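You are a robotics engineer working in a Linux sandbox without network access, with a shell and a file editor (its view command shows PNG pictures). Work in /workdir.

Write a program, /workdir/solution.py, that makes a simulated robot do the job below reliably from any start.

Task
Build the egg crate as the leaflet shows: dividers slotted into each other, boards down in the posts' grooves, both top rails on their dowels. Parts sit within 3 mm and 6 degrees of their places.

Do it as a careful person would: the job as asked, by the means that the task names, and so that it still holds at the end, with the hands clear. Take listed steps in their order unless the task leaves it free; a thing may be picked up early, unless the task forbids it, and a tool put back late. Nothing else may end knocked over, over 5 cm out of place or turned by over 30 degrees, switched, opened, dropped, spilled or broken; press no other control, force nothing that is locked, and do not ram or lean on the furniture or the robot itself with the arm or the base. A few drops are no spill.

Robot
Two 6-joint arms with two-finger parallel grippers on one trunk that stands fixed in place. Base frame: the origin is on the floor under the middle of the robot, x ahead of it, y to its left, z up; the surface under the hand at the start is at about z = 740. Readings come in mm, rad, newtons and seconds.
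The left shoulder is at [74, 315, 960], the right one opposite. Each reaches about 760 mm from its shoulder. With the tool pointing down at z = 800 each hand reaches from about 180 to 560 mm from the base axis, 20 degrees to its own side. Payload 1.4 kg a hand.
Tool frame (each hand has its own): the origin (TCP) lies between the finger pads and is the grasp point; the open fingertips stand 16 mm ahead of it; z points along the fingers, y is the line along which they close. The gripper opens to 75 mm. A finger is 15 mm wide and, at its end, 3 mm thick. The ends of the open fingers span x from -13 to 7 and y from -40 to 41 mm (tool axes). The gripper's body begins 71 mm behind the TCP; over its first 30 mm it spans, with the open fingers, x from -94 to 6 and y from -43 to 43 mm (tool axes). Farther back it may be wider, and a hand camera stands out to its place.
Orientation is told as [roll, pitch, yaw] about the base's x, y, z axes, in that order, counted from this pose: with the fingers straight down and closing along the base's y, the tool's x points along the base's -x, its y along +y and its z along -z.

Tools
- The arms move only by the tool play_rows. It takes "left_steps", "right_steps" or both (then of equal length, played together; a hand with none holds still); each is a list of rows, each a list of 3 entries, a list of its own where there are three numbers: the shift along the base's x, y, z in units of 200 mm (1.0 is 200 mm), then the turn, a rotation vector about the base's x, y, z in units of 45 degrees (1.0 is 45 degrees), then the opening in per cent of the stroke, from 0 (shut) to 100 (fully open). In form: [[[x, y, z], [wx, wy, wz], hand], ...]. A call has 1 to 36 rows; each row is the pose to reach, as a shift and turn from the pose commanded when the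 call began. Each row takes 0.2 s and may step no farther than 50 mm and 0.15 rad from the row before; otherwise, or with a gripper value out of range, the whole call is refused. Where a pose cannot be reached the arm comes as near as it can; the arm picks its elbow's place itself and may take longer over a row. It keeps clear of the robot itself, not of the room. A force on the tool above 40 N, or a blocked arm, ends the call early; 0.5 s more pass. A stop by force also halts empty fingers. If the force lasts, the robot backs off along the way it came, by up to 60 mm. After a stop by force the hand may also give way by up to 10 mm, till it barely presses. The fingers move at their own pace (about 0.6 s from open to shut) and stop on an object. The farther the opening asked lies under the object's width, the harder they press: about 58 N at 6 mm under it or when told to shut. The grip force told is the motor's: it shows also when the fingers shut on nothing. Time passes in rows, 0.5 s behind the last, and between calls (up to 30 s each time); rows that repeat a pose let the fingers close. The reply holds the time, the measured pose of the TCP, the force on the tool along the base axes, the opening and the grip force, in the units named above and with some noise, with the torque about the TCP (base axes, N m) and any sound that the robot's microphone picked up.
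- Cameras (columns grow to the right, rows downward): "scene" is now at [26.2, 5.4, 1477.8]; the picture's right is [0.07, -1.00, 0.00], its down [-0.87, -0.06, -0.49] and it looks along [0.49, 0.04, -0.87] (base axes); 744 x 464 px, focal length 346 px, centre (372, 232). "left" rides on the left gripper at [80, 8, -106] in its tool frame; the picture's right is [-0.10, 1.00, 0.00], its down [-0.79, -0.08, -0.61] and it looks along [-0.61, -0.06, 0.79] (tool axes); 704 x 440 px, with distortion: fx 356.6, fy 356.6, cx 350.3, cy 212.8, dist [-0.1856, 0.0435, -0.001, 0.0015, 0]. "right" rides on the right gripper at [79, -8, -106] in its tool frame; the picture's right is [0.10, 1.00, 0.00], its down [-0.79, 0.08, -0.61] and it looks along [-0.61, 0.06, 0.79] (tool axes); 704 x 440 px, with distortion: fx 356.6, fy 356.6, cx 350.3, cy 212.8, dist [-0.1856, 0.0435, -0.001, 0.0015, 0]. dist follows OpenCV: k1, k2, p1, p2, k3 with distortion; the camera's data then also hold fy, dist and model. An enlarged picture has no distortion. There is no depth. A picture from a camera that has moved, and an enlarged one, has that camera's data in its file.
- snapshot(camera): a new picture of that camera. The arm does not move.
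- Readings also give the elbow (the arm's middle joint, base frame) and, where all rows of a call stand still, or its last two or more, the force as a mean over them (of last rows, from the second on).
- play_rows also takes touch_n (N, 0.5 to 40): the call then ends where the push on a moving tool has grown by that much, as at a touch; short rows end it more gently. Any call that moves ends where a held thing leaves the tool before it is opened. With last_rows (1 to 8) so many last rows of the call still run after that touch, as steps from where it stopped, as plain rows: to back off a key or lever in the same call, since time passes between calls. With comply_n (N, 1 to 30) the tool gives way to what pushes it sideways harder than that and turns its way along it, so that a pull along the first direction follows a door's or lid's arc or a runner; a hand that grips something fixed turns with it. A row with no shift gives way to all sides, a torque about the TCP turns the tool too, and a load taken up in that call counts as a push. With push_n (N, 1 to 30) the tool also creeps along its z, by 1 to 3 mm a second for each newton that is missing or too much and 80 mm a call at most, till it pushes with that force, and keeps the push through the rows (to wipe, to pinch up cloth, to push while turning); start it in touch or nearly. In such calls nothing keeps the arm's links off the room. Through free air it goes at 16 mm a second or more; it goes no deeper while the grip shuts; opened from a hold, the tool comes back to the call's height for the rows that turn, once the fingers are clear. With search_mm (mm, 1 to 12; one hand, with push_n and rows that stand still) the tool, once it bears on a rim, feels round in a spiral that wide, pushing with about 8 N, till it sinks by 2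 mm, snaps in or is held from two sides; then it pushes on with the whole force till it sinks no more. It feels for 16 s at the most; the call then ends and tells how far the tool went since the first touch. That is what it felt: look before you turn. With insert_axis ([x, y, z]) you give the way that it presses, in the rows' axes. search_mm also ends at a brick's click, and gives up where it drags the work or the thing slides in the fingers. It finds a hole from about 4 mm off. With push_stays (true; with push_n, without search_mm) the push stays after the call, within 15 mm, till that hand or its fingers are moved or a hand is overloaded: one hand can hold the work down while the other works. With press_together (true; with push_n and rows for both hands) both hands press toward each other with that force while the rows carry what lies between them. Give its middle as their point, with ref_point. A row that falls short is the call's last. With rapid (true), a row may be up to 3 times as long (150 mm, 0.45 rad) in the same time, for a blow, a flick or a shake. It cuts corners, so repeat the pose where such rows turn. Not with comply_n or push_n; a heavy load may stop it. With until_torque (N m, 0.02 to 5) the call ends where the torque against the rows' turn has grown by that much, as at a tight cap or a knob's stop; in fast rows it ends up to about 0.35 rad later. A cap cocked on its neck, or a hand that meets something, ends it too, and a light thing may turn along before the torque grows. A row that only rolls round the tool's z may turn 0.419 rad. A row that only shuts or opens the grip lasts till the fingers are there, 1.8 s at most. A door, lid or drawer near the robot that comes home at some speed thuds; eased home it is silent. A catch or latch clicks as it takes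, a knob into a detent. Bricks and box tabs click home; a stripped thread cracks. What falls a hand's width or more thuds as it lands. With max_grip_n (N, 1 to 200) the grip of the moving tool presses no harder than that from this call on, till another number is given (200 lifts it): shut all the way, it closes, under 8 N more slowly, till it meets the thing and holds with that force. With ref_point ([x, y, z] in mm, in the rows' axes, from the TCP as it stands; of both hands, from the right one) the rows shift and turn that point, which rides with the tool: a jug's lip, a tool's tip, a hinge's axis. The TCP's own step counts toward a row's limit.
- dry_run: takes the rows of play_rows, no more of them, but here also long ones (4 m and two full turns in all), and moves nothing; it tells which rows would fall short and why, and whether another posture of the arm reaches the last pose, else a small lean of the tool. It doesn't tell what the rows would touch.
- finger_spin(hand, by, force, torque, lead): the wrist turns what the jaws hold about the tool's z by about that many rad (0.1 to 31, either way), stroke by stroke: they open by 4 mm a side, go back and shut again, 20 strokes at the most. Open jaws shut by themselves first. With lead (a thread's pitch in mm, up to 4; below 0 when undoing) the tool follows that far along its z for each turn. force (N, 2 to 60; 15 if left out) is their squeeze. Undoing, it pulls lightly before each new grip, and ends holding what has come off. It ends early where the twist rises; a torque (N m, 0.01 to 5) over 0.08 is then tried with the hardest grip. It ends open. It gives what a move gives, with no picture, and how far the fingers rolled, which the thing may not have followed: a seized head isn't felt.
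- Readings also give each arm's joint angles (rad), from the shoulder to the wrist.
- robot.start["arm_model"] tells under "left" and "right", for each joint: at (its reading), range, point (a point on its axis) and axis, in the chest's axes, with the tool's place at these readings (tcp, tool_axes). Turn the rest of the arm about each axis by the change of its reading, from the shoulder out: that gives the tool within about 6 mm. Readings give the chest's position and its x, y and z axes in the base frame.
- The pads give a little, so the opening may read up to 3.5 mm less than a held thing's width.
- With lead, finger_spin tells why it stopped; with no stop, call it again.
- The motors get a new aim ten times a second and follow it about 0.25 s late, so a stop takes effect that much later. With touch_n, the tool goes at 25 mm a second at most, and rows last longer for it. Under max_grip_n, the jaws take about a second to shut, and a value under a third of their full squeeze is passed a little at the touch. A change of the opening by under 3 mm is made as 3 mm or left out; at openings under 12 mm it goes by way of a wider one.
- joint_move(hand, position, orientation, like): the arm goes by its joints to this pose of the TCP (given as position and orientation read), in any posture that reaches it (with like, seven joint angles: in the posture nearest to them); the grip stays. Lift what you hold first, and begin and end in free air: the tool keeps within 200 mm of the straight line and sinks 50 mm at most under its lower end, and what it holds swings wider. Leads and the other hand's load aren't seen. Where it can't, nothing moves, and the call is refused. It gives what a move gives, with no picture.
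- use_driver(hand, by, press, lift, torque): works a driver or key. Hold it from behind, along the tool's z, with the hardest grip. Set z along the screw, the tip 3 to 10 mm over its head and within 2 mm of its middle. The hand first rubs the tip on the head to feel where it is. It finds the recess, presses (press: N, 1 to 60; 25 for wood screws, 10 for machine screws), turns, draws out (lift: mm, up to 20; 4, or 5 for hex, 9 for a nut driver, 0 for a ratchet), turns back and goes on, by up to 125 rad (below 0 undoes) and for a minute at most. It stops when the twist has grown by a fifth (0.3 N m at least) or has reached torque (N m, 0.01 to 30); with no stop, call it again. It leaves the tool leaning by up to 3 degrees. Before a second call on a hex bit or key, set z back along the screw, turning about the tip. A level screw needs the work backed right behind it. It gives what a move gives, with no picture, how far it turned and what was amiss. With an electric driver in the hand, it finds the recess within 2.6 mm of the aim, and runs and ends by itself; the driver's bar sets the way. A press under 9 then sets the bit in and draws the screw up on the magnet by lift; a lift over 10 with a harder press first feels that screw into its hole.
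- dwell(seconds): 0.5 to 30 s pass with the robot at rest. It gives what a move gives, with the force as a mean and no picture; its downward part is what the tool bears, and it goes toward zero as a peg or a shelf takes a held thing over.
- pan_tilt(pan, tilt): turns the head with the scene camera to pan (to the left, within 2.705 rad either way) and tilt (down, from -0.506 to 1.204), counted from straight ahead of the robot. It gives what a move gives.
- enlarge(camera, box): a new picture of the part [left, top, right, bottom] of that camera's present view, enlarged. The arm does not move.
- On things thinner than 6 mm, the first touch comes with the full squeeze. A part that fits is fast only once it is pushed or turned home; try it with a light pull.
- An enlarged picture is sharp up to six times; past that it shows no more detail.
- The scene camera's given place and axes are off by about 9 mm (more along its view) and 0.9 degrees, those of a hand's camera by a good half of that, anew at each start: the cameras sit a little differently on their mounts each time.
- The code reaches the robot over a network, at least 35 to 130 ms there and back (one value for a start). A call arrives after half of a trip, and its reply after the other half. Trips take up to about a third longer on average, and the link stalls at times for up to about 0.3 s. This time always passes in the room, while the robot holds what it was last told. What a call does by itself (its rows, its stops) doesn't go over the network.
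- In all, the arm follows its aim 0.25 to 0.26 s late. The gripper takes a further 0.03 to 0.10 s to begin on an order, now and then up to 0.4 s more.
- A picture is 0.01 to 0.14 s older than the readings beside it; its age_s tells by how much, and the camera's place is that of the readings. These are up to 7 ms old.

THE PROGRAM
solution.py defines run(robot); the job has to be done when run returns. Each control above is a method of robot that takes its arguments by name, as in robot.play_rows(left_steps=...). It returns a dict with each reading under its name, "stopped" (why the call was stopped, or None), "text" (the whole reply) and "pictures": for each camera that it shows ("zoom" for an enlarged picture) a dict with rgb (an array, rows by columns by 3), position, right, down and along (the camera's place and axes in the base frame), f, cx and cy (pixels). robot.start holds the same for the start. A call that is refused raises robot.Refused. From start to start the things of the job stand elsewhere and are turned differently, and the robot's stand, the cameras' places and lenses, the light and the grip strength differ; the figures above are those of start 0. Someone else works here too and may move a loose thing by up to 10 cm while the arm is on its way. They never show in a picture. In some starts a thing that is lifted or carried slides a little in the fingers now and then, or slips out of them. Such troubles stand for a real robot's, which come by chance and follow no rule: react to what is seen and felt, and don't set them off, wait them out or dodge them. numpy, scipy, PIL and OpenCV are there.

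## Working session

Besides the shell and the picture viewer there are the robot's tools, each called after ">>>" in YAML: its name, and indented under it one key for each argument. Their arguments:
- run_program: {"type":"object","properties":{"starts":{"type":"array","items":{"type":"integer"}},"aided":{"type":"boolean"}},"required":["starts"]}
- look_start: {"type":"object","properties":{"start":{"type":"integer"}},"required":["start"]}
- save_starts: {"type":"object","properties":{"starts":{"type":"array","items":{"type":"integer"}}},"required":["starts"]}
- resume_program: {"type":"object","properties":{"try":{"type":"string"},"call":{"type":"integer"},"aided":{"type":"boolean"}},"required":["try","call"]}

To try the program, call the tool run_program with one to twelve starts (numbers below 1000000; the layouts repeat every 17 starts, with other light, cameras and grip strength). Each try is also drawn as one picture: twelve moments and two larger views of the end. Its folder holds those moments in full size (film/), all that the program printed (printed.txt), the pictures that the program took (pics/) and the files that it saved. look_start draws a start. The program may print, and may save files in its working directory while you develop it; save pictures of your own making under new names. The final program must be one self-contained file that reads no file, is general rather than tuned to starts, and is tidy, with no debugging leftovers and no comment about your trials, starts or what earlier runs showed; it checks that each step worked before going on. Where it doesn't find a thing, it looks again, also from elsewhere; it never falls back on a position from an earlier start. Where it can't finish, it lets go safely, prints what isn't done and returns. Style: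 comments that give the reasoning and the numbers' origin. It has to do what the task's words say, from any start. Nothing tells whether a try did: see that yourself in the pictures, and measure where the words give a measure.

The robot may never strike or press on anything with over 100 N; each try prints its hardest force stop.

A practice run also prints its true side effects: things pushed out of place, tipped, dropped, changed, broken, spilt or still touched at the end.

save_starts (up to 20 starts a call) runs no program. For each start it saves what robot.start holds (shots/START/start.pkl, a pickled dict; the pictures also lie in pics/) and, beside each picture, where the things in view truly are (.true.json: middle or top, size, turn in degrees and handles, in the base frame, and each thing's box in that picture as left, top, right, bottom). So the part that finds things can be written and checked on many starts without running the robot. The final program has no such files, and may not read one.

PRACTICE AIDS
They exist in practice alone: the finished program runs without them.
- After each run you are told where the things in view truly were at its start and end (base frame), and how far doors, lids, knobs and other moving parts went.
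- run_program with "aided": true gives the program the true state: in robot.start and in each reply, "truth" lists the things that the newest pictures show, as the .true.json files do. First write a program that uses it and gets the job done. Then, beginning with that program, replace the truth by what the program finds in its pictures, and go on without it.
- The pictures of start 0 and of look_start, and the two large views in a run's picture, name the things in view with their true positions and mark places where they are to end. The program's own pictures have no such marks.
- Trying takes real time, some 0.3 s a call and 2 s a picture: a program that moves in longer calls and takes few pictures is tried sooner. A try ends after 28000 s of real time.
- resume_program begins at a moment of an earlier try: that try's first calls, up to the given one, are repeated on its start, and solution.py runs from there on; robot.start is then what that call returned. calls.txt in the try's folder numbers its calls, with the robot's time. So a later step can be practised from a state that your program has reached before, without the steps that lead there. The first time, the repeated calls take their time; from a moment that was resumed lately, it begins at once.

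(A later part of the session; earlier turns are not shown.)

```bash
cd /workdir && cat src/45_arm.py; cat dev/hook.py dev/drop.py dev/build.sh dev/ev.py
```

```text
# ----------------------------------------------------------------------------
# Driving a soft arm with friction, whose readings are off by degrees
# ----------------------------------------------------------------------------
ROW = 0.2
# Measured on the arms: how far a joint trails its command in steady motion; the shortest pulse that
# moves it at all, forth and back, with what each N m of load adds to that; the share of the rest
# of a pulse that it then follows, and how much that scatters.
TRAIL = np.array([0.42, 1.5, 0.9, 1.35, 1.15, 0.7]) * DEG
BREAKAWAY = np.array([[0.7, 0.28, 0.85, 1.34, 1.26, 0.91], [0.7, 0.1, 1.4, 1.46, 1.26, 0.91]]) * DEG
LOAD_FRICTION, LOAD_HELP = np.array([[0, 0.19, 0, 0.14, 0, 0], [0, 0.05, 0, 0.22, 0, 0]]) * DEG
FOLLOWS = np.array([0.85, 1.0, 0.77, 0.78, 0.74, 0.73])
SCATTER = np.array([0.07, 0.11, 0.16, 0.16, 0.13, 0.1]) * DEG
STIFFNESS = np.array([80, 80, 80, 10, 10, 10]) * 1000.0  # N mm per rad, from the give under known loads
PLAY = np.array([0.05, 0, 0, 0, 0.035, 0.05]) * DEG  # gravity takes up the play of the three pitch joints
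# The readings' errors are estimated from pictures as the work goes on: joint offsets, sag per N m,
# the place of the shoulder and that of the fingers on the flange. This is their covariance at first.
FIRST_DOUBT = np.diag(np.r_[np.full(6, 1.8 * DEG), np.array([0.01, 0.1, 0.15, 0.4, 0.3, 0.3]) * DEG,
                            spread((12, 12, 7), 0.5), spread(2, 0.6)] ** 2)
SUBSETS = (np.arange(1, 64)[:, None] >> np.arange(6)) & 1 > 0


class Halt(Exception):
    """Something that the step in hand cannot go on from."""


def gravity_torques(frames):
    """The weight's torque on each joint in N m, with rough masses: it only scales the fitted sag."""
    at = [T[..., :3, 3] for T in frames]
    hand = at[6] - 40 * frames[6][..., :3, 0] - 85 * frames[6][..., :3, 2]
    loads = [(1, (at[1] + at[2]) / 2, 0.0137), (2, (at[2] + at[3]) / 2, 0.0098), (3, (at[3] + at[4]) / 2, 0.0044),
             (4, at[4], 0.0039), (5, hand, 0.0069)]
    return np.stack([sum((np.cross(c - at[j], -EZ * weight) * frames[j][..., :3, AXES[j]]).sum(-1)
                         for link, c, weight in loads if link >= j) for j in range(6)], -1)


class Arm:
    def __init__(self, robot, name):
        self.robot, self.name = robot, name
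        self.side = 1 if name == "left" else -1
        x, y, _ = robot.start["arm_model"][name]["point"][0]
        self.shoulder = pose((x, y, round(robot.start["chest position"][2])))
        self.errors = np.zeros(24)
        self.errors[9] = 0.4 * DEG
        self.doubt = FIRST_DOUBT.copy()
        self.stickiness = np.zeros((2, 6))  # what this arm needs beyond BREAKAWAY
        self.hand, self.held, self.grip = Frame(np.eye(4)), None, 100.0
        self.q = self.aim = self.partner = None
        self.slack, self.mishaps = np.zeros(6), []
        self.read(robot.start)
        self.aim, self.in_step = self.q, False
        given = inv(chain(self.shoulder, self.q)[-1]) @ given_pose(robot.start["pictures"][name])
        self.camera = Frame(given, parent=self.hand)

    # -- where the hand truly is
    def bias(self, q, errors):
        return errors[:6] + errors[6:12] * gravity_torques(chain(self.shoulder, q)) + self.slack

    def links(self, q, errors=None):
        """The true poses of the links and the tool at the readings q."""
        errors = self.errors if errors is None else errors
        frames = chain(nudge(self.shoulder, errors[12:18]), q + self.bias(q, errors))
        return frames[:6] + [nudge(frames[6], errors[18:])]

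    def true_angles(self, tools):
        return joints_for(nudge(self.shoulder, self.errors[12:18]), tools @ inv(nudge(np.eye(4), self.errors[18:])))

    def solve(self, tools):
        """The readings at which the tool truly has these poses."""
        q = self.true_angles(tools)
        return q - self.bias(q - self.errors[:6], self.errors)

    def error_slopes(self):
        here = self.links(self.q)[-1]
        return np.array([twist_between(here, self.links(self.q, self.errors + 1e-4 * e)[-1])
                         for e in np.eye(24)]).T * 1e4

    def hand_doubt(self):
        H = self.error_slopes()
        return H @ self.doubt @ H.T

    def learn(self, covariance):
        """Takes over the hand's pose as fitted to pictures, and its covariance (a Kalman step)."""
        H = self.error_slopes()
        prior = H @ self.doubt @ H.T
        gain = self.doubt @ H.T @ np.linalg.inv(prior)
        keep = np.eye(24) - gain @ H
        self.doubt = keep @ self.doubt @ keep.T + gain @ covariance @ gain.T
        for _ in range(2):
            self.errors = self.errors + gain @ twist_between(self.links(self.q)[-1], self.hand.local)
        self.hand.local = self.links(self.q)[-1]

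    def read(self, reply):
        R = Rotation.from_euler("xyz", reply[self.name + "_orientation"]).as_matrix() @ DOWN
        before, self.q = self.q, joints_for(self.shoulder, pose(reply[self.name + "_position"], R))
        self.width = reply[self.name + "_gripper_width"]
        if before is not None:
            moved = self.q - before
            self.slack = np.clip(self.slack - moved, -PLAY, PLAY)
            # What the model leaves out, about 0.1 degrees a joint, changes as the arm moves; the play at once.
            self.doubt[:6, :6] += np.diag((0.1 * DEG) ** 2 * min(1, 0.001 + np.abs(moved).max() / 0.2)
                                          + (0.03 * DEG) ** 2 * (np.abs(moved) > 0.1 * DEG))
        self.hand.local = self.links(self.q)[-1]

    def has_lost(self):
        """The thinnest part reads 3 mm between the pads."""
        return self.held is not None and self.width < 1.2

    # -- commands
    def play(self, aims, **options):
        """Commands one row for each set of joint angles. Tells whether all rows ran."""
        limit = np.array([47, 0.14]) * (3 if options.get("rapid") else 1)  # a little under what a row may step
        rows = []
        for aim in np.clip(aims, LOW - [0, 0, 6 * DEG, 0, 0, 0], HIGH):
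            last = rows[-1] if rows else self.aim
            for parts in range(1, 100):
                between = np.linspace(last, aim, parts + 1)
                tools = chain(self.shoulder, between)[-1]
                steps = np.array([twist_between(A, B) for A, B in zip(tools, tools[1:])])
                if (np.linalg.norm(steps.reshape(-1, 2, 3), axis=2) < limit).all():
                    break
            rows += list(between[1:])
        for i in range(0, len(rows), 36):
            origin, *tools = chain(self.shoulder, np.array([self.aim] + rows[i:i + 36]))[-1]
            steps = [[((T[:3, 3] - origin[:3, 3]) / 200).tolist(),
                      (rotvec(T[:3, :3] @ origin[:3, :3].T) / (45 * DEG)).tolist(), self.grip] for T in tools]
            reply = self.robot.play_rows(**{self.name + "_steps": steps}, **options)
            self.read(reply)
            self.partner.read(reply)
            self.aim = rows[i:i + 36][-1]
            self.in_step &= "out of reach" not in reply["text"]
            stopped = reply["stopped"] or ("it would meet the robot" if "robot's body" in reply["text"] else "")
            if stopped:
                print(f"The {self.name} arm stopped: {stopped}")
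                # A stop sets the commands of both arms to where they are.
                for arm in (self, self.partner):
                    arm.aim, arm.in_step = arm.q, False
            if "left the tool" in stopped or self.has_lost() or self.partner.has_lost():
                raise Halt("a part has slipped out of the fingers")
            if stopped:
                return False
        return True

    def synchronise(self):
        """Rows count from the commanded pose, which no reading tells; a joint move sets it anew."""
        T = chain(self.shoulder, self.q)[-1]
        try:
            reply = self.robot.joint_move(hand=self.name, position=T[:3, 3].tolist(),
                                          orientation=Rotation.from_matrix(T[:3, :3] @ DOWN).as_euler("xyz").tolist())
        except self.robot.Refused:
            return
        self.aim, self.in_step = self.q, True
        self.read(reply)

    def open_to(self, opening):
        self.grip = float(np.clip(100 * opening / STROKE, 0, 100))
        return self.play([self.q] * 3)

    def follow(self, path, speed=200.0, push=np.zeros(6)):
        """Runs through joint angles at about speed mm/s, each command ahead by what friction holds back."""
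        path = np.vstack([self.q, path])
        tools = chain(self.shoulder, path)[-1]
        legs = np.maximum(np.linalg.norm(np.diff(tools[:, :3, 3], axis=0), axis=1),
                          np.abs(np.diff(path, axis=0)).max(1) * 330)
        way = np.r_[0, np.cumsum(legs + 1e-6)]
        count = int(way[-1] / (speed * ROW)) + 3
        pace = np.minimum(np.minimum(np.arange(count), np.arange(count)[::-1]) + 0.7, 2.5)
        marks = np.r_[0, np.cumsum(pace)] / pace.sum() * way[-1]
        q = np.stack([np.interp(marks, way, joint) for joint in path.T], 1)
        # A joint that has next to no way to go is better left sticking.
        left = np.array([q[min(i + 3, count)] - q[max(i - 3, 0)] for i in range(1, count + 1)])
        lead = TRAIL * np.sign(np.diff(q, axis=0)) * (np.abs(left) > 0.15 * DEG)
        return self.play(np.vstack([q[1:] + lead, q[-1] + lead[-1], q[-1]]) + push)

    def line(self, start, goal, count=8):
        """Joint angles along the straight way between two true tool poses."""
        turn = rotvec(goal[:3, :3] @ start[:3, :3].T)
        return self.solve(np.array([pose(start[:3, 3] + s * (goal[:3, 3] - start[:3, 3]), rot(s * turn) @ start[:3, :3])
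                                    for s in np.arange(1, count + 1) / count]))

    def glide(self, goal, speed=60.0, **options):
        return self.follow(self.line(self.hand.world, goal), speed, **options)

    def pressing(self, force, point):
        """The lead of the joints' commands that makes a point of the hand exert a force."""
        return force @ point_slopes(self.links(self.q), point)[0] / STIFFNESS

    def pulse(self, change):
        """Moves joints by little: a short command past their friction, then back to where they should be."""
        way = (change < 0).astype(int), np.arange(6)
        load = gravity_torques(chain(self.shoulder, self.q))
        loaded = LOAD_FRICTION * np.abs(load) - LOAD_HELP * load * np.sign(change)
        size = (BREAKAWAY + self.stickiness)[way] + loaded + np.abs(change) / FOLLOWS
        before = self.q
        done = self.play([before + np.sign(change) * size] * 2 + [before + change], rapid=True)
        short = (np.abs(change) - (self.q - before) * np.sign(change)) * (change != 0)
        stuck = (change != 0) & (np.abs(self.q - before) < 0.08 * DEG)
        self.stickiness[way] += np.clip(0.35 * short / FOLLOWS, -0.2 * DEG, 0.2 * DEG) + 0.05 * DEG * stuck
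        self.stickiness = np.clip(self.stickiness, -0.6 * DEG, 0.8 * DEG)
        return done

    def settle(self, goal, measure, pulses=12):
        """Pulses the tool towards goal till measure @ (its twist from there) is within 1 in every row."""
        caution, last, best = 1.0, np.inf, np.inf
        for attempt in range(pulses + 1):
            miss = measure @ twist_between(goal, self.hand.world)
            worst = np.abs(miss).max()
            best = min(best, worst)
            # A miss that has grown and stays is a sign of contact, which more pulses only make worse.
            if worst < 1 or attempt == pulses or min(worst, last) > best + 3 and attempt:
                return worst
            caution, last = caution * 0.4 if 0.8 < worst / last < 1.25 else 1.0, worst
            frames = self.links(self.q)
            axes = np.array([T[:3, axis] for T, axis in zip(frames, AXES)]).T
            slopes = measure @ np.vstack([goal[:3, :3].T @ point_slopes(frames, frames[6][:3, 3])[0],
                                          goal[:3, :3].T @ axes])
            # Every joint that moves adds its own scatter, so as few are moved as will do, more if it stalls.
            options = []
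            for used in SUBSETS:
                A = slopes[:, used]
                reach = (A * A).sum(0)
                change = np.zeros(6)
                change[used] = -np.linalg.solve(A.T @ A + np.diag(0.04 * reach + 1.0), A.T @ miss)
                scatter = (reach * (SCATTER[used] ** 2 + (0.2 * change[used]) ** 2)).sum()
                options.append((((miss + slopes @ change) ** 2).sum() + caution * scatter, change))
            if not self.pulse(min(options, key=lambda option: option[0])[1]):
                return np.inf
# ---- development hooks: log file and overlays
import time as _time, traceback as _tb, sys as _sys, pickle as _pickle
np.set_printoptions(precision=2,suppress=True,linewidth=200)
_L=open('log.txt','w'); _S={'n':0,'clock':0,'calls':0,'depth':0,'pulses':0}
def _log(*a):
    print('%4d %6.1f'%(_S['calls'],_S['clock']),' '*_S['depth'],*a,file=_L); _L.flush()
def _f(v): return '['+' '.join('%.1f'%x for x in np.ravel(v))+']'
def _tw(t): return _f(np.r_[t[:3],t[3:]/DEG])
def _draw(view,marks):
    im=np.ascontiguousarray(view.rgb[:,:,::-1]).copy()
    b=view.blind>0; im[b]=im[b]*.8+(50,0,0)
    for m in marks:
        if m.view is view:
            for p,w in zip(m.uv,m.residuals(1.)[1]):
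                cv2.circle(im,tuple((p*8).round().astype(int)),5,(0,255,0) if w>.15 else (255,0,255),-1,cv2.LINE_AA,3)
    return cv2.copyMakeBorder(im,0,max(0,470-im.shape[0]),0,0,0)[:470]
class _Robot:
    def __init__(s,r): s._r=r
    def __getattr__(s,k):
        v=getattr(s._r,k)
        if k in('start','Refused'): return v
        def f(**kw):
            _S['calls']+=1
            out=v(**kw); _S['clock']=out.get('clock',_S['clock']); _S['last']=out
            rest=' '.join(l for l in out['text'].split('\n') if not l.startswith(('clock','left_','right_','chest','head pan')))
            if out.get('stopped'): _log('STOPPED',k,rest[:300])
            elif k=='play_rows' and any(w in rest for w in('thud','click','sound','short','hear')): _log('TEXT',rest[:300])
            return out
        return f
def _wrap(cls,name,after=None,before=None):
    if not hasattr(cls,name): return
    f=getattr(cls,name)
    def g(self,*a,**k):
        c=before(self,*a,**k) if before else _log(name,*[getattr(x,'name',None) or getattr(getattr(x,'part',0),'name','') for x in a])
        _S['depth']+=1
        try: r=f(self,*a,**k)
        except Exception as e:
            _S['depth']-=1
            if after and name=='look': after(self,c,None,*a,**k)
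            _log(name,'RAISED',type(e).__name__,e) if not hasattr(e,'_seen') else 0
            if not isinstance(e,Halt) and not hasattr(e,'_seen'): _log(_tb.format_exc()[-600:])
            e._seen=1; raise
        _S['depth']-=1
        if after: after(self,c,r,*a,**k)
        return r
    setattr(cls,name,g)
def _b_look(self,views,*w,**k): return [a.hand.local for a in self.arms],[t.local for t in w],_time.time()
def _a_look(self,c,r,views,*w,**k):
    _S['n']+=1
    s='look#%d %.1fs'%(_S['n'],_time.time()-c[2])+''.join(' %d/%.2f'%support([m]) for m in self.marks)
    for a,T in zip(self.arms,c[0]):
        d=twist_between(T,a.hand.local)
        if np.abs(d).max()>0 and views[0].camera is a.camera: s+=' hand'+_tw(d)
    for t,T in zip(w,c[1]): s+=' %s %d/%.2f'%(t.name[:5],*support(self.marks,t))+(_tw(twist_between(T,t.local)) if t.parent is not None else _f(twist_between(T,t.local)[[0,1,5]]*(1,1,1/DEG)))
    if w and _S.get('place') is not None and w[0].kind in LEAFLET and self.floor in w: s+=' AT'+_tw(twist_between(self.floor.world@_S['place'],w[0].world))
    if w and w[0].parent is None: s+=' @'+_f(np.r_[w[0].world[:2,3],yaw_of(w[0].world)/DEG])+' z%.1f'%[a for a in self.arms if views[0].camera is a.camera or views[0].camera is self.head][0].hand.world[2,3]
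    _log(s)
    cv2.imwrite('look%03d.jpg'%_S['n'],np.hstack([_draw(v,self.marks) for v in views]),[cv2.IMWRITE_JPEG_QUALITY,88])
_wrap(Bench,'look',_a_look,_b_look)
_wrap(Bench,'seek',lambda self,c,r,v,s,sc,f,l:_log('  seek moved',f.name or 'hand',_tw(twist_between(c,f.local))) if r else 0,lambda self,v,s,sc,f,l:f.local)
def _b_ins(self,arm,part,place): _S['place']=place; _log('insert',part.name,_f(place[:2,3]))
_wrap(Job,'insert',None,_b_ins)
for _n in('pick','watch','park','let_go','slide','recover','put_down','take_stock','hand_over','clear_away','set_aside','inspect','finish','lose','slide_back'): _wrap(Job,_n)
_wrap(Job,'drag',lambda self,c,r,arm,t,path:_log('dragged',_f(np.r_[t.world[:2,3],yaw_of(t.world)/DEG]),'goal',_f(np.r_[path[-1][:2,3],yaw_of(path[-1])/DEG])),lambda self,arm,t,path:_log('drag',arm.name,t.name,_f(np.r_[t.world[:2,3],yaw_of(t.world)/DEG]),len(path)))
def _a_grip(self,c,r,arm,thing,g,*a,**k): _log('gripped',arm.width,'w%.0f d%.0f cost %.1f'%(g.width,g.depth,g.cost),'q',_f(arm.q/DEG))
_wrap(Job,'grip',_a_grip)
_wrap(Job,'lower',lambda self,c,r,arm,part,goal,*a,**k:_log('lowered',_f(c),'->',_tw(twist_between(goal,part.world))),lambda self,arm,part,goal,*a,**k:self.heights(part,goal))
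_P=open('pulses.txt','w')
def _b_pulse(self,c): _S['pulses']+=1; _S['bk']=self.stickiness.copy(); return self.q
def _a_pulse(self,c,r,ch):
    sw=_sys._getframe(2).f_code.co_name!='settle'
    if sw: _log('swing',_f(ch[1]/DEG*10),_f((self.q-c)/DEG*10))
    print(_S['calls'],self.side,int(sw),int(self.held is not None),*['%.3f'%v for v in np.r_[c,ch,_S['bk'][(ch<0).astype(int),np.arange(6)],self.q-c]/DEG],file=_P); _P.flush()
_wrap(Arm,'pulse',_a_pulse,_b_pulse)
_wrap(Job,'thread',lambda self,c,r,*a:0 if r else _log('RETREAT'),lambda self,arm,*a:_log('thread q',_f(arm.q/DEG)))
_wrap(Arm,'settle',lambda self,c,r,goal,*a,**k:_log('settle',c[1],_S['pulses']-c[0],'pulses -> %.2f'%r,_tw(twist_between(goal,self.hand.world))),lambda self,goal,*a,**k:(_S['pulses'],_tw(twist_between(goal,self.hand.world))))
_wrap(Bench,'find_fingers',lambda self,c,r,arm,*a:_log('fingers',r,_tw(twist_between(c,arm.camera.local))),lambda self,arm,*a:arm.camera.local)
def _a_kit(self,c,r,*a):
    _log('kit',[(t.name,_f(np.r_[t.world[:2,3],yaw_of(t.world)/DEG]),'%.2f'%support(self.marks,t)[1]) for t in self.things if t.parent is None])
_wrap(Bench,'find_kit',_a_kit)
_wrap(Job,'prepare',lambda self,c,r:[_log(a.name,'errors',_f(a.errors[:12]/DEG),_tw(a.errors[12:18]),_tw(a.errors[18:])) for a in self.arms])
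def _a_seat(self,c,r,part):
    _log('seat',part.name,'OK' if part.place is not None else 'NO',_tw(twist_between(self.floor.world@c,part.world)) if c is not None else 'not entered')
_wrap(Job,'seat',_a_seat,lambda self,part:self.entered(part))
_wrap(Job,'advance',None,lambda self,kind:None)
_wrap(Job,'turn_to_fit',lambda self,c,r,part,*a,**k:_log('turned',part.name,_tw(twist_between(c,part.local))) if not np.allclose(c,part.local) else 0,lambda self,part,*a,**k:part.local)
def _a_ff(self,c,r,part): _log('found',part.name,_f((part.world@part.kind.middle)[:3,3]),'up',_f(part.world[2,:3]*10),'on',part.parent and part.parent.name)
_wrap(Job,'find_fallen',_a_ff)
_locate=locate
def locate(kind,clues,chart,op,last,reach,rng):
    t0=_time.time(); T,s=_locate(kind,clues,chart,op,last,reach,rng); _S['loc']=_S.get('loc',0)+1; job=_S['job']
    _log('locate#%d %.0fs'%(_S['loc'],_time.time()-t0),kind.name,'score %.2f'%s,_f((T@kind.middle)[:3,3]),'up',_f(T[2,:3]*10))
    views=[c.view for c in clues]; p=Thing(kind,T); ms=[Marks(v,[p],job.things+[p]) for v in views]; ms=[m for m in ms if len(m.uv)]
    for m in ms: m.search(4)
    cv2.imwrite('loc%03d.jpg'%_S['loc'],np.hstack([_draw(v,ms) for v in views[-2:]]),[cv2.IMWRITE_JPEG_QUALITY,88])
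    _pickle.dump(dict(kind=kind.name,last=last,reach=reach,T=T,open=job.open_table,things=[(t.name,t.world) for t in job.things],
        views=[dict(rgb=cv2.imencode('.png',v.rgb)[1],f=v.f,centre=v.centre,dist=v.dist,blind=np.packbits(v.blind),T=v.camera.world) for v in views]),open('loc%03d.pkl'%_S['loc'],'wb'))
    return T,s
_wrap(Job,'prepare',None,lambda self:_S.update(job=self))
def _a_way(self,c,r,part,place):
    if part.kind is CROSS and not self.tied(): _log('  leans',_f(self.rims(CROSS,place,SLOT_END)),'ends',r[1].ends,'plumb',r[3].height)
_wrap(Job,'way_in',_a_way,lambda *a:0)
_run=run
def run(robot):
    t0=_time.time()
    try: _run(_Robot(robot))
    except Exception: _log(_tb.format_exc()); print(_tb.format_exc()[-700:])
    _log('END real %.0f s'%(_time.time()-t0))
# ---- development only: opens the fingers on the way, to practise the recovery
DROPS = 2
_travel,_dropped=Job.travel,[]
def _travel_drop(self,arm,goal,**k):
    if 'rng' not in _S:
        _S['rng']=np.random.default_rng(int(abs(self.robot.start['left_position'][0])*1000)); _S['when']=_S['rng'].permutation(15)[:DROPS]
    rng=_S['rng']; part=arm.held
    if part is None or part in _dropped or _sys._getframe(1).f_code.co_name not in('insert','put_down','hand_over'): return _travel(self,arm,goal,**k)
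    _dropped.append(part)
    if len(_dropped)-1 not in _S['when']: return _travel(self,arm,goal,**k)
    path=np.vstack([arm.q]+self.route(arm,drawn_in(goal))[1]); P=chain(arm.shoulder,path)[-1][:,:3,3]
    way=np.r_[0,np.cumsum(np.linalg.norm(np.diff(P,axis=0),axis=1))]; n=max(2,np.searchsorted(way,rng.uniform(50,130)))
    self.errand=arm,arm.links(goal)[-1]
    arm.follow(path[1:n+1]); _log('INDUCED DROP',part.name,_f(part.world[:3,3]))
    arm.held=None; arm.open_to(arm.width+16); arm.play([arm.q]*2); arm.held=part; arm.open_to(0); arm.play([arm.q]*3)
    raise Halt('induced drop did not fall')
Job.travel=_travel_drop
#!/bin/bash
# build.sh [extra files...] : solution.py from src/*.py (+ dev extras)
cd /workdir; : > solution.py
first=1
for f in src/*.py "$@"; do [ $first = 1 ] || printf '\n\n' >> solution.py; first=0; cat $f >> solution.py; done
python3 -m py_compile solution.py && wc -l solution.py
import sys,re,glob
# ev.py run/start [from_call to_call]: event summary
for a in [x for x in sys.argv[1:] if '/' in x]:
    rng=[int(x) for x in sys.argv[1:] if '/' not in x]+[0,99999][len([x for x in sys.argv[1:] if '/' not in x]):]
    print('==',a); out=''
    for l in open(glob.glob('/workdir/runs/'+a.replace('/','_start'))[0]+'/log.txt'):
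        m=re.match(r' *(\d+) +([\d.]+) +(.*)',l)
        if not m: continue
        c,t,r=int(m[1]),m[2],m[3]
        if not rng[0]<=c<=rng[1]: continue
        def sh(s): return re.sub(r'\b0\.','.',re.sub(r'-?\b0\.0\b','0',s))
        if r.startswith('pick'): out+=f'\n{c} {r}:'
        elif r.startswith('look#'):
            n=re.match(r'look#(\d+)',r)[1]
            if 'AT' in r: out+=f' #{n}'+sh(r.split('AT')[1])
            lo=[s for s in re.findall(r'\d+/(0\.\d+)',r) if float(s)<.55]
            if lo: out+=f' (#{n} low {min(lo)})'
        elif r.startswith('settle'):
            m=re.search(r'(\d+) pulses -> ([\d.inf]+)',r)
            if int(m[1])>5: out+=f' <{m[1]}p {m[2]}>'
        elif r.startswith('insert') and 'RAISED' not in r: out+=' |I'
        elif r.startswith('swing'): out+=' v'
        elif r.startswith('let_go'): out+=' |L'
        elif r.startswith('gripped'): out+=' '+r.split(' q')[0][8:]
        elif r.startswith('seek'): out+=' {'+sh(r[11:])+'}'
        elif r.split()[0] in('thread','lowered','grip','watch','park','insert','prepare','find_kit','kit','fingers','left','right') and 'RAISED' not in r: pass
        else: out+=f'\n  !{c} '+r[:200]
    print(out)
```

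```bash
cd /workdir && L=runs/028_start70/log.txt; ls -d runs/028* | head -12; grep -n "inspect" $L | head; awk '$1>=1600' $L | grep -n -A45 -m1 "seat long divider NO" | cut -c1-230
```

```text
runs/028_start63
runs/028_start64
runs/028_start65
runs/028_start66
runs/028_start67
runs/028_start68
runs/028_start69
runs/028_start70
runs/028_start71
runs/028_start72
495: 850 1008.2  inspect
768:1470 1748.0  inspect
1004:1663 2304.9  inspect
1278:1872 2821.0  inspect
1415:2053 3098.2  inspect
1477:2101 3169.4  inspect
1540:2148 3261.3  inspect
1644:2230 3443.4  inspect
1685:2259 3473.9  inspect
555:2101 3169.4   seat long divider NO not entered
556-2101 3169.4  found long divider [565.2 577.0 775.0] up [0.8 -0.8 -9.9] on None
557-2101 3169.4  inspect
558-2101 3169.4   watch left
559-2104 3179.8    look#378 1.0s 663/0.62 2167/0.79 hand[0.6 0.9 -0.4 -0.2 0.0 0.0] floor 2238/0.77[0.1 0.1 0.1] @[462.9 46.3 166.8] z1008.7
560-2104 3179.8   watch right
561-2106 3182.9    TEXT right hand out of reach, approached as far as the arm can: row 1 (row 1: joint 2, 4, 6 at its end (1 is at the shoulder); short by 32.0 mm and 0.14 rad) right joints allow a turn about the tool's z of: [0.1
562-2107 3183.7    TEXT right hand out of reach, approached as far as the arm can: row 1 (row 1: joint 2, 4, 6 at its end (1 is at the shoulder); short by 8.0 mm and 0.105 rad) right joints allow a turn about the tool's z of: [0.1
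563-2109 3183.7    look#379 1.1s 663/0.53 2192/0.79 hand[0.4 -0.8 -0.3 0.1 -0.0 -0.0] floor 2157/0.74[-0.0 0.0 -0.0] @[462.9 46.3 166.8] z1277.0
564-2112 3183.7   look#380 1.3s 1959/0.82 980/0.65 1040/0.69 floor 2497/0.76[0.1 -0.1 -0.0] @[462.9 46.4 166.8] z1009.0
565-2112 3183.7   seat top rail NO not entered
566-2112 3183.7   seat end board OK [-0.4 -0.3 0.7 -0.9 -0.1 -0.0]
567-2112 3183.7   seat end board OK [0.1 1.0 0.7 0.9 0.3 -0.1]
568-2112 3183.7   seat side board OK [0.1 1.3 0.5 0.6 -0.1 -0.1]
569-2112 3183.7   seat side board OK [0.2 0.3 0.6 0.2 0.0 -0.1]
570-2112 3183.7   seat post OK [-0.4 -0.5 0.6 -0.0 0.1 0.0]
571-2112 3183.7   seat post OK [-0.0 -0.6 0.5 -0.5 -0.2 0.3]
572-2112 3183.7   seat post OK [-0.1 0.1 0.5 0.1 -0.1 0.7]
573-2112 3183.7   seat post OK [0.0 -0.0 0.3 0.0 -0.2 0.0]
574-2112 3183.7   seat cross divider NO not entered
575-2112 3183.7   seat cross divider NO not entered
576-2112 3183.7   seat long divider OK [-1.3 0.3 0.5 0.2 -0.1 0.2]
577-2112 3183.7   clear_away top rail
578-2112 3183.7    park right
579-2114 3190.1     TEXT right hand out of reach, approached as far as the arm can: row 1 (row 1: joint 2, 4, 6 at its end (1 is at the shoulder); short by 32.0 mm and 0.122 rad) right joints allow a turn about the tool's z of: [0
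580-2115 3190.9     TEXT right hand out of reach, approached as far as the arm can: row 1 (row 1: joint 2, 4, 6 at its end (1 is at the shoulder); short by 14.0 mm and 0.087 rad) right joints allow a turn about the tool's z of: [0
581-2115 3190.9    pick top rail
582-2115 3190.9     grip left top rail 
583-2120 3197.4         seek moved top rail [-1.9 0.2 3.9 0.3 -11.9 1.1]
584-2120 3197.4         seek moved top rail [-1.2 -2.0 -5.4 -15.0 3.4 2.6]
585-2120 3197.4      look#381 0.7s 1041/0.70 507/0.85 top r 213/0.42[0.0 0.0 0.0 0.0 0.0 0.0]
586-2120 3197.4      look RAISED Changed the top rail is not where it was
587-2120 3197.4  recover 
588-2124 3204.2   park left
589-2125 3211.3   park right
590-2126 3212.2    TEXT right hand out of reach, approached as far as the arm can: row 1 (row 1: joint 2, 4, 6 at its end (1 is at the shoulder); short by 31.0 mm and 0.122 rad) right joints allow a turn about the tool's z of: [0.
591-2127 3213.0    TEXT right hand out of reach, approached as far as the arm can: row 1 (row 1: joint 2, 4, 6 at its end (1 is at the shoulder); short by 11.0 mm and 0.07 rad) right joints allow a turn about the tool's z of: [0.1
592-2127 3213.0   take_stock top rail
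593-2129 3213.0    look#382 0.3s 2048/0.80 floor 1289/0.79[-0.0 0.0 -0.0] @[462.9 46.3 166.8] z948.4
594-2129 3213.0    lose top rail
595-2130 3213.0    look#383 0.1s 1041/0.80 short 762/0.74[0.0 -0.0 -0.0] @[442.4 300.8 -50.3] z948.4
596-2131 3213.0       seek moved top rail [0.1 0.1 -0.0 0.1 -0.0 -0.1]
597-2131 3213.0    look#384 0.3s 1619/0.69 long  1019/0.61[-0.0 0.1 -0.0] @[504.5 -207.9 -56.4] z948.4
598-2132 3213.0    look#385 0.0s 348/0.92 post  186/0.98[0.1 0.1 -0.0] @[631.5 408.9 -102.0] z948.4
599-2133 3213.0    look#386 0.2s 1325/0.83 top r 247/0.66[-0.4 -0.4 0.6] @[524.9 24.2 -121.3] z948.4
600-2134 3213.0       seek moved cross divider [3.2 -1.3 0.6 1.0 0.7 4.2]
```

```bash
cd /workdir && L=runs/028_start70/log.txt; sed -n 760,850p $L | cut -c1-210
```

```text
1460 1738.9     look#269 1.3s 589/0.69 1594/0.86 1008/0.86 hand[-0.6 -0.1 0.0 0.0 -0.0 -0.0] top r 321/0.76[0.0 0.0 -0.3 0.0 0.1 -0.0] floor 2248/0.85[0.1 -0.0 0.0] AT[-0.6 1.7 0.8 -0.2 0.2 -0.0]
1461 1741.6   let_go right
1466 1744.1      seek moved top rail [-0.1 -0.2 -0.5 0.4 -0.4 0.0]
1466 1744.1      seek moved side board [-0.5 0.0 0.4 0.8 0.1 -0.0]
1466 1744.1   look#270 1.1s 606/0.74 1620/0.86 1000/0.86 hand[0.1 -0.1 -0.1 0.0 0.0 0.0] top r 322/0.80[0.3 -0.7 -0.9 0.2 -0.4 -0.1] floor 2598/0.85[-0.0 0.1 0.0] AT[-0.4 0.9 -0.0 0.0 -0.2 -0.1]
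1470 1748.0   look#271 0.9s 691/0.74 1727/0.87 1022/0.87 hand[0.7 0.2 0.0 -0.0 0.1 0.0] top r 374/0.85[0.1 -0.2 -0.0 -0.2 -0.0 0.1] floor 2718/0.85[-0.1 -0.1 -0.0] AT[-0.3 0.7 -0.0 -0.2 -0.2 0.1]
1470 1748.0   seat top rail OK [-0.3 0.7 -0.0 -0.2 -0.2 0.1]
1470 1748.0  slide_back
1470 1748.0  inspect
1470 1748.0   watch left
1470 1748.0   watch right
1474 1754.9    look#272 0.5s 647/0.73 2125/0.89 hand[-0.3 0.4 -0.8 -0.0 -0.0 0.0] floor 2349/0.87[-0.0 0.3 0.0] @[462.4 46.5 166.8] z1011.3
1477 1754.9   look#273 0.7s 1882/0.91 935/0.88 1237/0.87 floor 2927/0.91[0.0 -0.1 0.0] @[462.4 46.6 166.8] z1009.3
1477 1754.9   seat top rail OK [-0.2 0.8 0.2 -0.6 -0.0 -0.0]
1477 1754.9   seat top rail OK [-0.4 -0.3 -0.0 0.5 0.1 -0.1]
1477 1754.9   seat end board OK [-0.0 -0.7 0.3 0.0 -0.1 -0.1]
1477 1754.9   seat end board OK [0.0 0.1 0.0 -0.0 0.0 -0.0]
1477 1754.9   seat side board OK [0.0 -0.8 0.2 -0.6 -0.1 0.1]
1477 1754.9   seat side board OK [-0.0 -0.1 0.2 -0.0 0.2 -0.5]
1477 1754.9   seat post OK [0.5 0.2 0.3 -0.1 -0.0 -0.1]
1477 1754.9   seat post OK [0.1 0.5 0.3 -0.1 0.0 0.1]
1477 1754.9   seat post OK [0.0 0.0 0.1 -0.1 0.1 0.4]
1477 1754.9   seat post OK [-0.1 0.0 0.3 -0.0 -0.1 -0.6]
1477 1754.9   seat cross divider OK [0.1 -0.1 0.3 0.0 -0.4 0.4]
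1477 1754.9   seat cross divider OK [0.1 -0.7 0.5 -0.7 -0.1 -0.1]
1477 1754.9   seat cross divider OK [0.2 -0.2 0.4 0.0 -0.2 0.5]
1477 1754.9   seat long divider NO [2.2 1.1 0.2 0.7 -0.1 0.1]
1477 1754.9   seat long divider OK [2.2 1.1 0.2 0.6 -0.0 0.0]
1477 1754.9   watch right
1477 1754.9   pick long divider
1477 1754.9    grip left long divider 
1482 1764.4     look#274 0.5s 1361/0.83 1173/0.90 hand[-0.2 1.1 0.6 -0.1 -0.1 -0.0] long  70/0.84[-1.4 -0.0 0.3 0.0 -0.1 -0.0]
1483 1767.1     settle [0.5 -0.3 -0.7 0.1 0.3 0.1] 0 pulses -> 0.31 [0.5 -0.3 -0.7 0.1 0.3 0.1]
1485 1767.1     look#275 0.4s 1222/0.82 1151/0.90 hand[-0.2 0.1 0.1 -0.0 -0.0 0.0] long  60/0.85[-0.1 -0.0 0.0 -0.1 -0.0 0.0]
1487 1771.2     settle [-1.2 -2.6 -0.2 0.1 -0.3 -0.1] 1 pulses -> 0.30 [-0.4 0.5 -0.3 -0.2 0.1 0.0]
1489 1771.2     look#276 0.5s 773/0.78 1120/0.89 hand[-0.0 0.8 -0.2 -0.2 0.0 -0.1] long  36/0.92[0.5 -0.3 0.2 0.1 0.1 -0.0]
1491 1774.5     settle [0.4 1.5 -0.5 -0.3 0.0 -0.2] 2 pulses -> 0.78 [-0.6 0.6 -0.4 -0.0 -0.2 -0.3]
1492 1775.8    gripped 3.2 w4 d22 cost 0.6 q [-33.5 33.7 11.8 20.8 8.4 -16.8]
1494 1775.8    look#277 0.4s 782/0.85 1146/0.88 long  4/0.50[0.0 0.0 0.0 0.0 0.0 0.0] floor 1555/0.89[0.0 0.0 0.0] AT[27.1 103.7 -69.2 0.3 -0.6 -89.8]
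1494 1775.8    look RAISED Changed the long divider is not where it was
1494 1775.8  recover 
1499 1783.6   park right
1500 1788.3   park left
1501 1791.1    TEXT left joints allow a turn about the tool's z of: [2.443, -1.745] heard: thud, thud
1504 1794.5   look#278 0.4s 370/0.68 81/0.35 hand[-0.5 3.7 0.6 0.8 0.2 -0.0] long  138/0.75[-3.1 -0.5 0.3 -0.3 0.8 0.1]
1504 1794.5   take_stock long divider
1506 1794.5       seek moved cross divider [0.5 -15.5 0.2 -2.0 0.3 0.4]
1506 1794.5       seek moved top rail [-0.6 1.9 -1.2 -7.8 0.7 -0.6]
1506 1794.5       seek moved top rail [0.1 7.8 -1.2 2.1 -1.0 -0.9]
1506 1794.5    look#279 0.9s 1828/0.69 floor 1168/0.61[0.0 -0.1 0.0] @[462.5 46.6 166.7] z945.1
1506 1794.5    lose cross divider
1506 1794.5    lose cross divider
1507 1794.5    look#280 0.1s 1046/0.76 short 762/0.75[0.2 0.1 -0.1] @[442.5 300.9 -50.3] z945.1
1508 1794.5    look#281 0.3s 1473/0.64 long  1019/0.64[-0.0 0.0 -0.0] @[504.3 -207.9 -56.4] z945.1
1509 1794.5    look#282 0.0s 270/0.84 post  202/0.82[0.3 -0.0 0.0] @[631.5 408.9 -102.0] z945.1
1509 1794.5  find_fallen cross divider
1509 1794.5   park left
1509 1794.5   park right
1510 1794.5   locate#6 3s cross divider score 0.87 [430.7 112.8 852.8] up [8.2 3.0 -4.9]
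1511 1794.5   locate#7 4s cross divider score 1.48 [433.9 107.0 868.9] up [8.9 3.1 -3.5]
1514 1812.6   look#283 0.7s 461/0.62 2022/0.73 hand[0.7 0.2 0.3 -0.0 -0.1 -0.1]
1514 1812.6   locate#8 5s cross divider score 0.58 [520.4 15.2 850.0] up [7.9 -5.9 -1.6]
1514 1812.6   turned cross divider [0.0 0.0 50.0 180.0 0.0 0.0]
1514 1812.6   park right
1515 1823.8   locate#9 6s cross divider score 1.13 [331.7 70.5 852.3] up [7.8 -3.9 -4.9]
1516 1823.8   locate#10 4s cross divider score 1.42 [427.0 113.0 855.4] up [-8.0 -3.0 -5.2]
1519 1843.4   look#284 0.5s 601/0.62 1345/0.78 hand[1.8 0.5 -0.4 -0.1 0.2 0.2]
1519 1843.4   locate#11 9s cross divider score 1.04 [416.1 -5.5 827.3] up [2.5 9.7 -0.1]
1519 1843.4   park right
1520 1860.4   locate#12 11s cross divider score 1.36 [322.5 46.3 861.2] up [9.0 4.0 2.0]
1521 1860.4   locate#13 5s cross divider score 1.29 [413.9 394.8 940.7] up [0.4 8.8 4.7]
1524 1884.6   look#285 0.8s 613/0.58 1185/0.79 hand[-0.3 0.1 -0.2 0.0 -0.0 0.0]
1524 1884.6   locate#14 14s cross divider score 1.58 [417.7 -5.2 822.0] up [3.7 9.1 1.8]
1524 1884.6   park right
1525 1906.1   locate#15 16s cross divider score 1.77 [618.8 369.4 744.2] up [-0.3 10.0 -0.7]
1526 1906.1   locate#16 5s cross divider score 1.86 [546.3 485.1 784.6] up [-3.8 6.2 -6.9]
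1529 1938.2   TEXT right hand out of reach, approached as far as the arm can: row 7 (row 7: joint 2, 4, 6 at its end (1 is at the shoulder); short by 10.0 mm and 0.017 rad) right joints allow a turn about the t
1530 1938.2      seek moved hand [1.5 0.7 0.8 -1.0 -0.6 0.1]
1530 1938.2   look#286 0.3s 178/0.52 342/0.86 hand[1.5 3.2 0.5 -1.8 -1.4 0.4]
1530 1938.2   locate#17 17s cross divider score 1.97 [618.3 368.3 745.2] up [0.1 10.0 0.6]
1530 1938.2   turned cross divider [0.0 0.0 50.0 180.0 0.0 0.0]
1530 1938.2   park right
1532 1958.3    TEXT right hand out of reach, approached as far as the arm can: row 1 (row 1: joint 2, 4, 6 at its end (1 is at the shoulder); short by 21.0 mm and 0.087 rad) right joints allow a turn about the 
1533 1959.2    TEXT right hand out of reach, approached as far as the arm can: row 1 (row 1: joint 2, 4, 6 at its end (1 is at the shoulder); short by 7.0 mm and 0.052 rad) right joints allow a turn about the t
1533 1959.2  find_fallen RAISED Halt the cross divider could not be found
1533 1959.2  recover 
1536 1962.5   park right
1537 1963.4    TEXT right hand out of reach, approached as far as the arm can: row 1 (row 1: joint 2, 4, 6 at its end (1 is at the shoulder); short by 24.0 mm and 0.105 rad) right joints allow a turn about the 
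1538 1964.3    TEXT right hand out of reach, approached as far as the arm can: row 1 (row 1: joint 2, 4, 6 at its end (1 is at the shoulder); short by 14.0 mm and 0.087 rad) right joints allow a turn about the 
1538 1964.3   park left
1540 1964.3   look#287 0.5s 366/0.68 102/0.48 hand[-0.0 -0.6 1.2 0.3 0.4 0.2] long  160/0.78[-0.1 -0.0 -0.8 0.0 0.4 -0.0]
```

```bash
cd /workdir && cat dev/t29.py; echo ------; cat dev/t30.py; echo -----; cat dev/ed.py; cat src/20_parts.py | sed -n 1,160p
```

```text
exec(open('/workdir/dev/base.py').read())
KN={k.name:k for k in LEAFLET+RACKS+[FLOOR]}
def case(run,n):
    d=pickle.load(open('/workdir/runs/%s/loc%03d.pkl'%(run.replace('/','_start'),n),'rb'))
    things=[Thing(KN[a],T) for a,T in d['things']]; views=[]
    for v in d['views']:
        rgb=cv2.imdecode(v['rgb'],1)
        w=View(dict(rgb=rgb,f=v['f'][0],fy=v['f'][1],cx=v['centre'][0],cy=v['centre'][1]),Frame(v['T'])); w.f,w.centre,w.dist=v['f'],v['centre'],v['dist']
        w.cover(np.unpackbits(v['blind'])[:rgb.shape[0]*rgb.shape[1]].reshape(rgb.shape[:2])); views.append(w)
    return d,KN[d['kind']],things,views
trunk=Frame(np.eye(4), Shape().solid((-300, -520, 800), (175, 520, 865)))
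if __name__=='__main__':
  rows=[]
  for a in sys.argv[1:]:
    run,n=a.split(':'); d,kind,things,views=case(run,int(n)); row=[]
    for v in views[-2:]:
        c=Clues(v,kind,things,[trunk],d['open']); p=Thing(kind,d['T']); m=Marks(v,[p],things+[p])
        im=cv2.resize(draw(v,[m]),(420,262)); g=cv2.resize(np.clip(128+127*c.gain,0,255).astype(np.uint8),(420,262))
        row+=[im,cv2.cvtColor(g,cv2.COLOR_GRAY2BGR)]
    while len(row)<4: row.append(row[0]*0)
    rows.append(np.hstack(row))
  cv2.imwrite('/workdir/dev/a.png',np.vstack(rows))
------
import numpy as np,glob,re
np.set_printoptions(precision=2,suppress=True,linewidth=200)
for d in sorted(glob.glob('runs/02[57]_start*')):
    A=np.loadtxt(d+'/pulses.txt'); out=d[5:]
    for side in (1,-1):
        B=A[A[:,1]==side]; ch=B[:,10:16]; st=B[:,16:22]
        m=[[np.median(st[np.sign(ch[:,j])==s,j]) if (np.sign(ch[:,j])==s).any() else np.nan for j in range(6)] for s in (1,-1)]
        out+='  '+' '.join('%4.1f/%4.1f'%(a,b) for a,b in zip(*m))+' |'
    print(out)
-----
def sub(p,*pairs):
    p='/workdir/'+p; s=open(p).read()
    for a,b in zip(pairs[::2],pairs[1::2]):
        assert s.count(a)==1,(p,a,s.count(a))
        s=s.replace(a,b)
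    open(p,'w').write(s)
def between(p,a,b,new):
    """replace from the start of a up to (not including) b"""
    p='/workdir/'+p; s=open(p).read()
    assert s.count(a)==1,(p,a,s.count(a))
    i=s.index(a); j=s.index(b,i+1) if b else len(s)
    open(p,'w').write(s[:i]+new+s[j:])
# ----------------------------------------------------------------------------
# The kit. All sizes were measured in enlarged pictures; the order and the places are the leaflet's.
# Boards, dividers and rails have their origin in the middle of the lower edge, x along, z up.
# ----------------------------------------------------------------------------
TABLE = 740.0
FLOOR_TOP = TABLE + 18
POST_X, POST_Y, POST_HEIGHT, TENON, DOWEL = 105.0, 79.0, 70.0, 14.0, 13.0
CLIP_X, CLIP_Y, CLIP_HEIGHT = 78.0, 26.0, 10.0
SLOT_X, SLOT_DEPTH, DIVIDER_HEIGHT, BOARD_HEIGHT = 52.0, 26.0, 50.0, 68.0
SLOT_END = DIVIDER_HEIGHT - SLOT_DEPTH
SIGNS = [(1, 1), (-1, 1), (-1, -1), (1, -1)]


def floor_shape():
    """Origin in the middle of the top face; four sockets and four pairs of chamfered clips."""
    shape = Shape().block((-125, -99, -18), (125, 99, 0), rims=(1,))
    cheek = np.array([(2.4, 0), (7, 0), (7, CLIP_HEIGHT), (3.9, CLIP_HEIGHT), (2.4, 7)])
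    for a, b in SIGNS:
        shape.prism(square(a * POST_X, b * POST_Y, 7.4), 2, -15, 0, hole=True, rims=(1,), sides=False)
        x, y = a * CLIP_X, b * CLIP_Y
        for c in (-1, 1):
            shape.prism(cheek * (c, 1) + (y, 0), 0, x - 12, x + 12)
            shape.solid((x - 12, y + c * 2.4, 0), (x + 12, y + c * 7, 7))
            shape.solid((x - 12, y + c * 3.9, 0), (x + 12, y + c * 7, CLIP_HEIGHT))
    return shape


def divider_shape(half, slots, open_up):
    """The slots are 4.8 wide, with mouths chamfered by 1.5 over 3.5."""
    def level(below_mouth):
        return DIVIDER_HEIGHT - below_mouth if open_up else below_mouth

    notch = [(-3.9, 0), (-2.4, 3.5), (-2.4, SLOT_DEPTH), (2.4, SLOT_DEPTH), (2.4, 3.5), (3.9, 0)]
    outline = [(half, DIVIDER_HEIGHT), (-half, DIVIDER_HEIGHT), (-half, 0)]
    outline += [(x + dx, depth) for x in slots for dx, depth in notch] + [(half, 0)]
    shape = Shape().prism([(x, level(depth)) for x, depth in outline], 1, -2, 2)
    shape.solid((-half, -2, level(DIVIDER_HEIGHT)), (half, 2, level(SLOT_DEPTH)))
    teeth = [-half] + [x + dx for x in slots for dx in (-2.4, 2.4)] + [half]
    for a, b in zip(teeth[::2], teeth[1::2]):
        shape.solid((a, -2, 0), (b, 2, DIVIDER_HEIGHT))
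    return shape


def post_shape():
    """Origin in the middle of the shoulder; the grooves, 6 deep, are in the +x and +y faces."""
    def section(g):
        return [(-12, -12), (12, -12), (12, -g), (6, -g), (6, g), (12, g),
                (12, 12), (g, 12), (g, 6), (-g, 6), (-g, 12), (-12, 12)]

    top = POST_HEIGHT
    shape = Shape().prism(section(3.4), 2, 0, top - 3, rims=(0,))
    shape.prism(section(4.6), 2, 0, top, rims=(1,), sides=False)
    for lo, hi in [((-12, -12), (6, 6)), ((-12, -12), (12, -3.4)), ((-12, -12), (-3.4, 12)), ((3.4, 3.4), (12, 12))]:
        shape.solid((*lo, 0), (*hi, top))
    shape.prism(circle(0, 0, 4.5, 24), 2, top, top + DOWEL - 1.4, smooth=True, rims=())
    shape.prism(circle(0, 0, 3.1), 2, top, top + DOWEL, rims=(1,), sides=False)
    shape.solid((-3.6, -3.6, top), (3.6, 3.6, top + DOWEL - 1))
    shape.prism(square(0, 0, 7), 2, 3 - TENON, 0, rims=())
    return shape.solid((-7, -7, -TENON), (7, 7, 0))


def rail_shape():
    shape = Shape().block((-94, -12, 0), (94, 12, 14))
    for y in (-POST_Y, POST_Y):
        shape.prism(circle(y, 0, 4.9), 2, 0, 14, hole=True, sides=False)
    return shape


SQUARE_TURNS = Rotation.create_group("O").as_matrix().round()  # the 24 ways in which a box can lie


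class Kind:
    """A kind of part: its shape, its colour, its main box and its places on the floor."""

    def __init__(self, name, shape, colour, length, thickness, height, places):
        self.name, self.shape, self.colour, self.places = name, shape, colour, places
        self.size, self.stock = np.array([length, thickness, height], float), []
        self.middle = pose(EZ * height / 2)

    def alike(self):
        """The poses in which the main box fills the same room."""
        return [self.middle @ pose(R=R) @ inv(self.middle) for R in SQUARE_TURNS
                if np.allclose(np.abs(R) @ self.size, self.size)]


def board_shape(length):
    return Shape().block((-length / 2, -3, 0), (length / 2, 3, BOARD_HEIGHT))


QUARTER = np.pi / 2
FLOOR = Kind("floor", floor_shape(), "pale", 250, 198, 0, [])
LONG = Kind("long divider", divider_shape(100, (-SLOT_X, 0, SLOT_X), True), "wood", 200, 4, DIVIDER_HEIGHT,
            [flat(0, y, 0) for y in (-CLIP_Y, CLIP_Y)])
CROSS = Kind("cross divider", divider_shape(74, (-CLIP_Y, CLIP_Y), False), "wood", 148, 4, DIVIDER_HEIGHT,
             [flat(x, 0, 0, QUARTER) for x in (0, -SLOT_X, SLOT_X)])
# Each post turns its grooves towards its two neighbours.
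POST = Kind("post", post_shape(), "brown", 24, 24, POST_HEIGHT,
            [flat(a * POST_X, b * POST_Y, 0, (i + 2) * QUARTER) for i, (a, b) in enumerate(SIGNS)])
SIDE = Kind("side board", board_shape(197), "red", 197, 6, BOARD_HEIGHT, [flat(0, y, 0) for y in (-POST_Y, POST_Y)])
END = Kind("end board", board_shape(145), "red", 145, 6, BOARD_HEIGHT,
           [flat(x, 0, 0, QUARTER) for x in (-POST_X, POST_X)])
RAIL = Kind("top rail", rail_shape(), "orange", 188, 24, 14,
            [flat(x, 0, POST_HEIGHT, QUARTER) for x in (-POST_X, POST_X)])
LEAFLET = [LONG, CROSS, POST, SIDE, END, RAIL]


class Thing(Frame):
    """A part or a rack. A part rides on its rack, on the hand that holds it or on the floor."""

    def __init__(self, kind, local, parent=None):
        super().__init__(local, kind.shape, parent, kind.name)
        self.kind, self.place = kind, None
        self.restless = False  # whether it may jump by more than a fit can follow
        self.fallen = False
        self.doubt = self.wander = sliding(1.5, 0.5)  # now, and what comes on top by the next look

    def lying(self):
        """The pose on a level at height 0 in which it lies on the side that now faces down most."""
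        R = SQUARE_TURNS[(SQUARE_TURNS[:, 2] @ self.world[2, :3]).argmax()]
        middle = R @ self.kind.middle[:3, 3]
        return pose((-middle[0], -middle[1], -(self.shape.boxes @ R[2]).min()), R)

    def over_table(self):
        """The heights of its main box's corners, the lowest first."""
        box = box_points(-self.kind.size / 2, self.kind.size / 2, 1e3)
        return np.sort(apply(self.world @ self.kind.middle, box)[:, 2]) - TABLE

    def rest_on_table(self):
        lie = self.lying()
        level = self.world @ inv(lie)
        self.parent, self.local, self.restless = None, flat(*level[:2, 3], TABLE, yaw_of(level)) @ lie, False
        self.doubt, self.wander = sliding(4, 3, lie), sliding(1.5, 0.5, lie)


class Rack:
    """A kind of rack: its shape and what stands in it, as (kind, pose in the rack)."""

    def __init__(self, name, shape, stock):
        self.name, self.shape, self.stock, self.colour = name, shape, stock, None


def stand(name, kinds):
    """A plate of 8 with a pair of ribs every 38, which leaves a board 0.7 of play a side."""
    half = 19 * len(kinds)
    shape, stock = Shape().block((-60, -half, 0), (60, half, 8), rims=(1,)), []
    for i, kind in enumerate(kinds):
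        y, gap = 38 * i + 19 - half, kind.size[1] / 2 + 0.7
        for side in (-1, 1):
            near, far = sorted((y + side * gap, y + side * (gap + 8)))
            shape.block((-50, near, 8), (50, far, 22), rims=(1,))
        stock.append((kind, flat(0, y, 8)))
    return Rack(name, shape, stock)


RACKS = [stand("short stand", [LONG, LONG, SIDE, SIDE]),
         stand("long stand", [CROSS, CROSS, CROSS, END, END]),
         Rack("post block", Shape().block((-115, -28, 0), (115, 28, 16), rims=(1,)),
              [(POST, flat(58 * i - 87, 0, 16, -QUARTER * (1 + i % 2))) for i in range(4)])]
```

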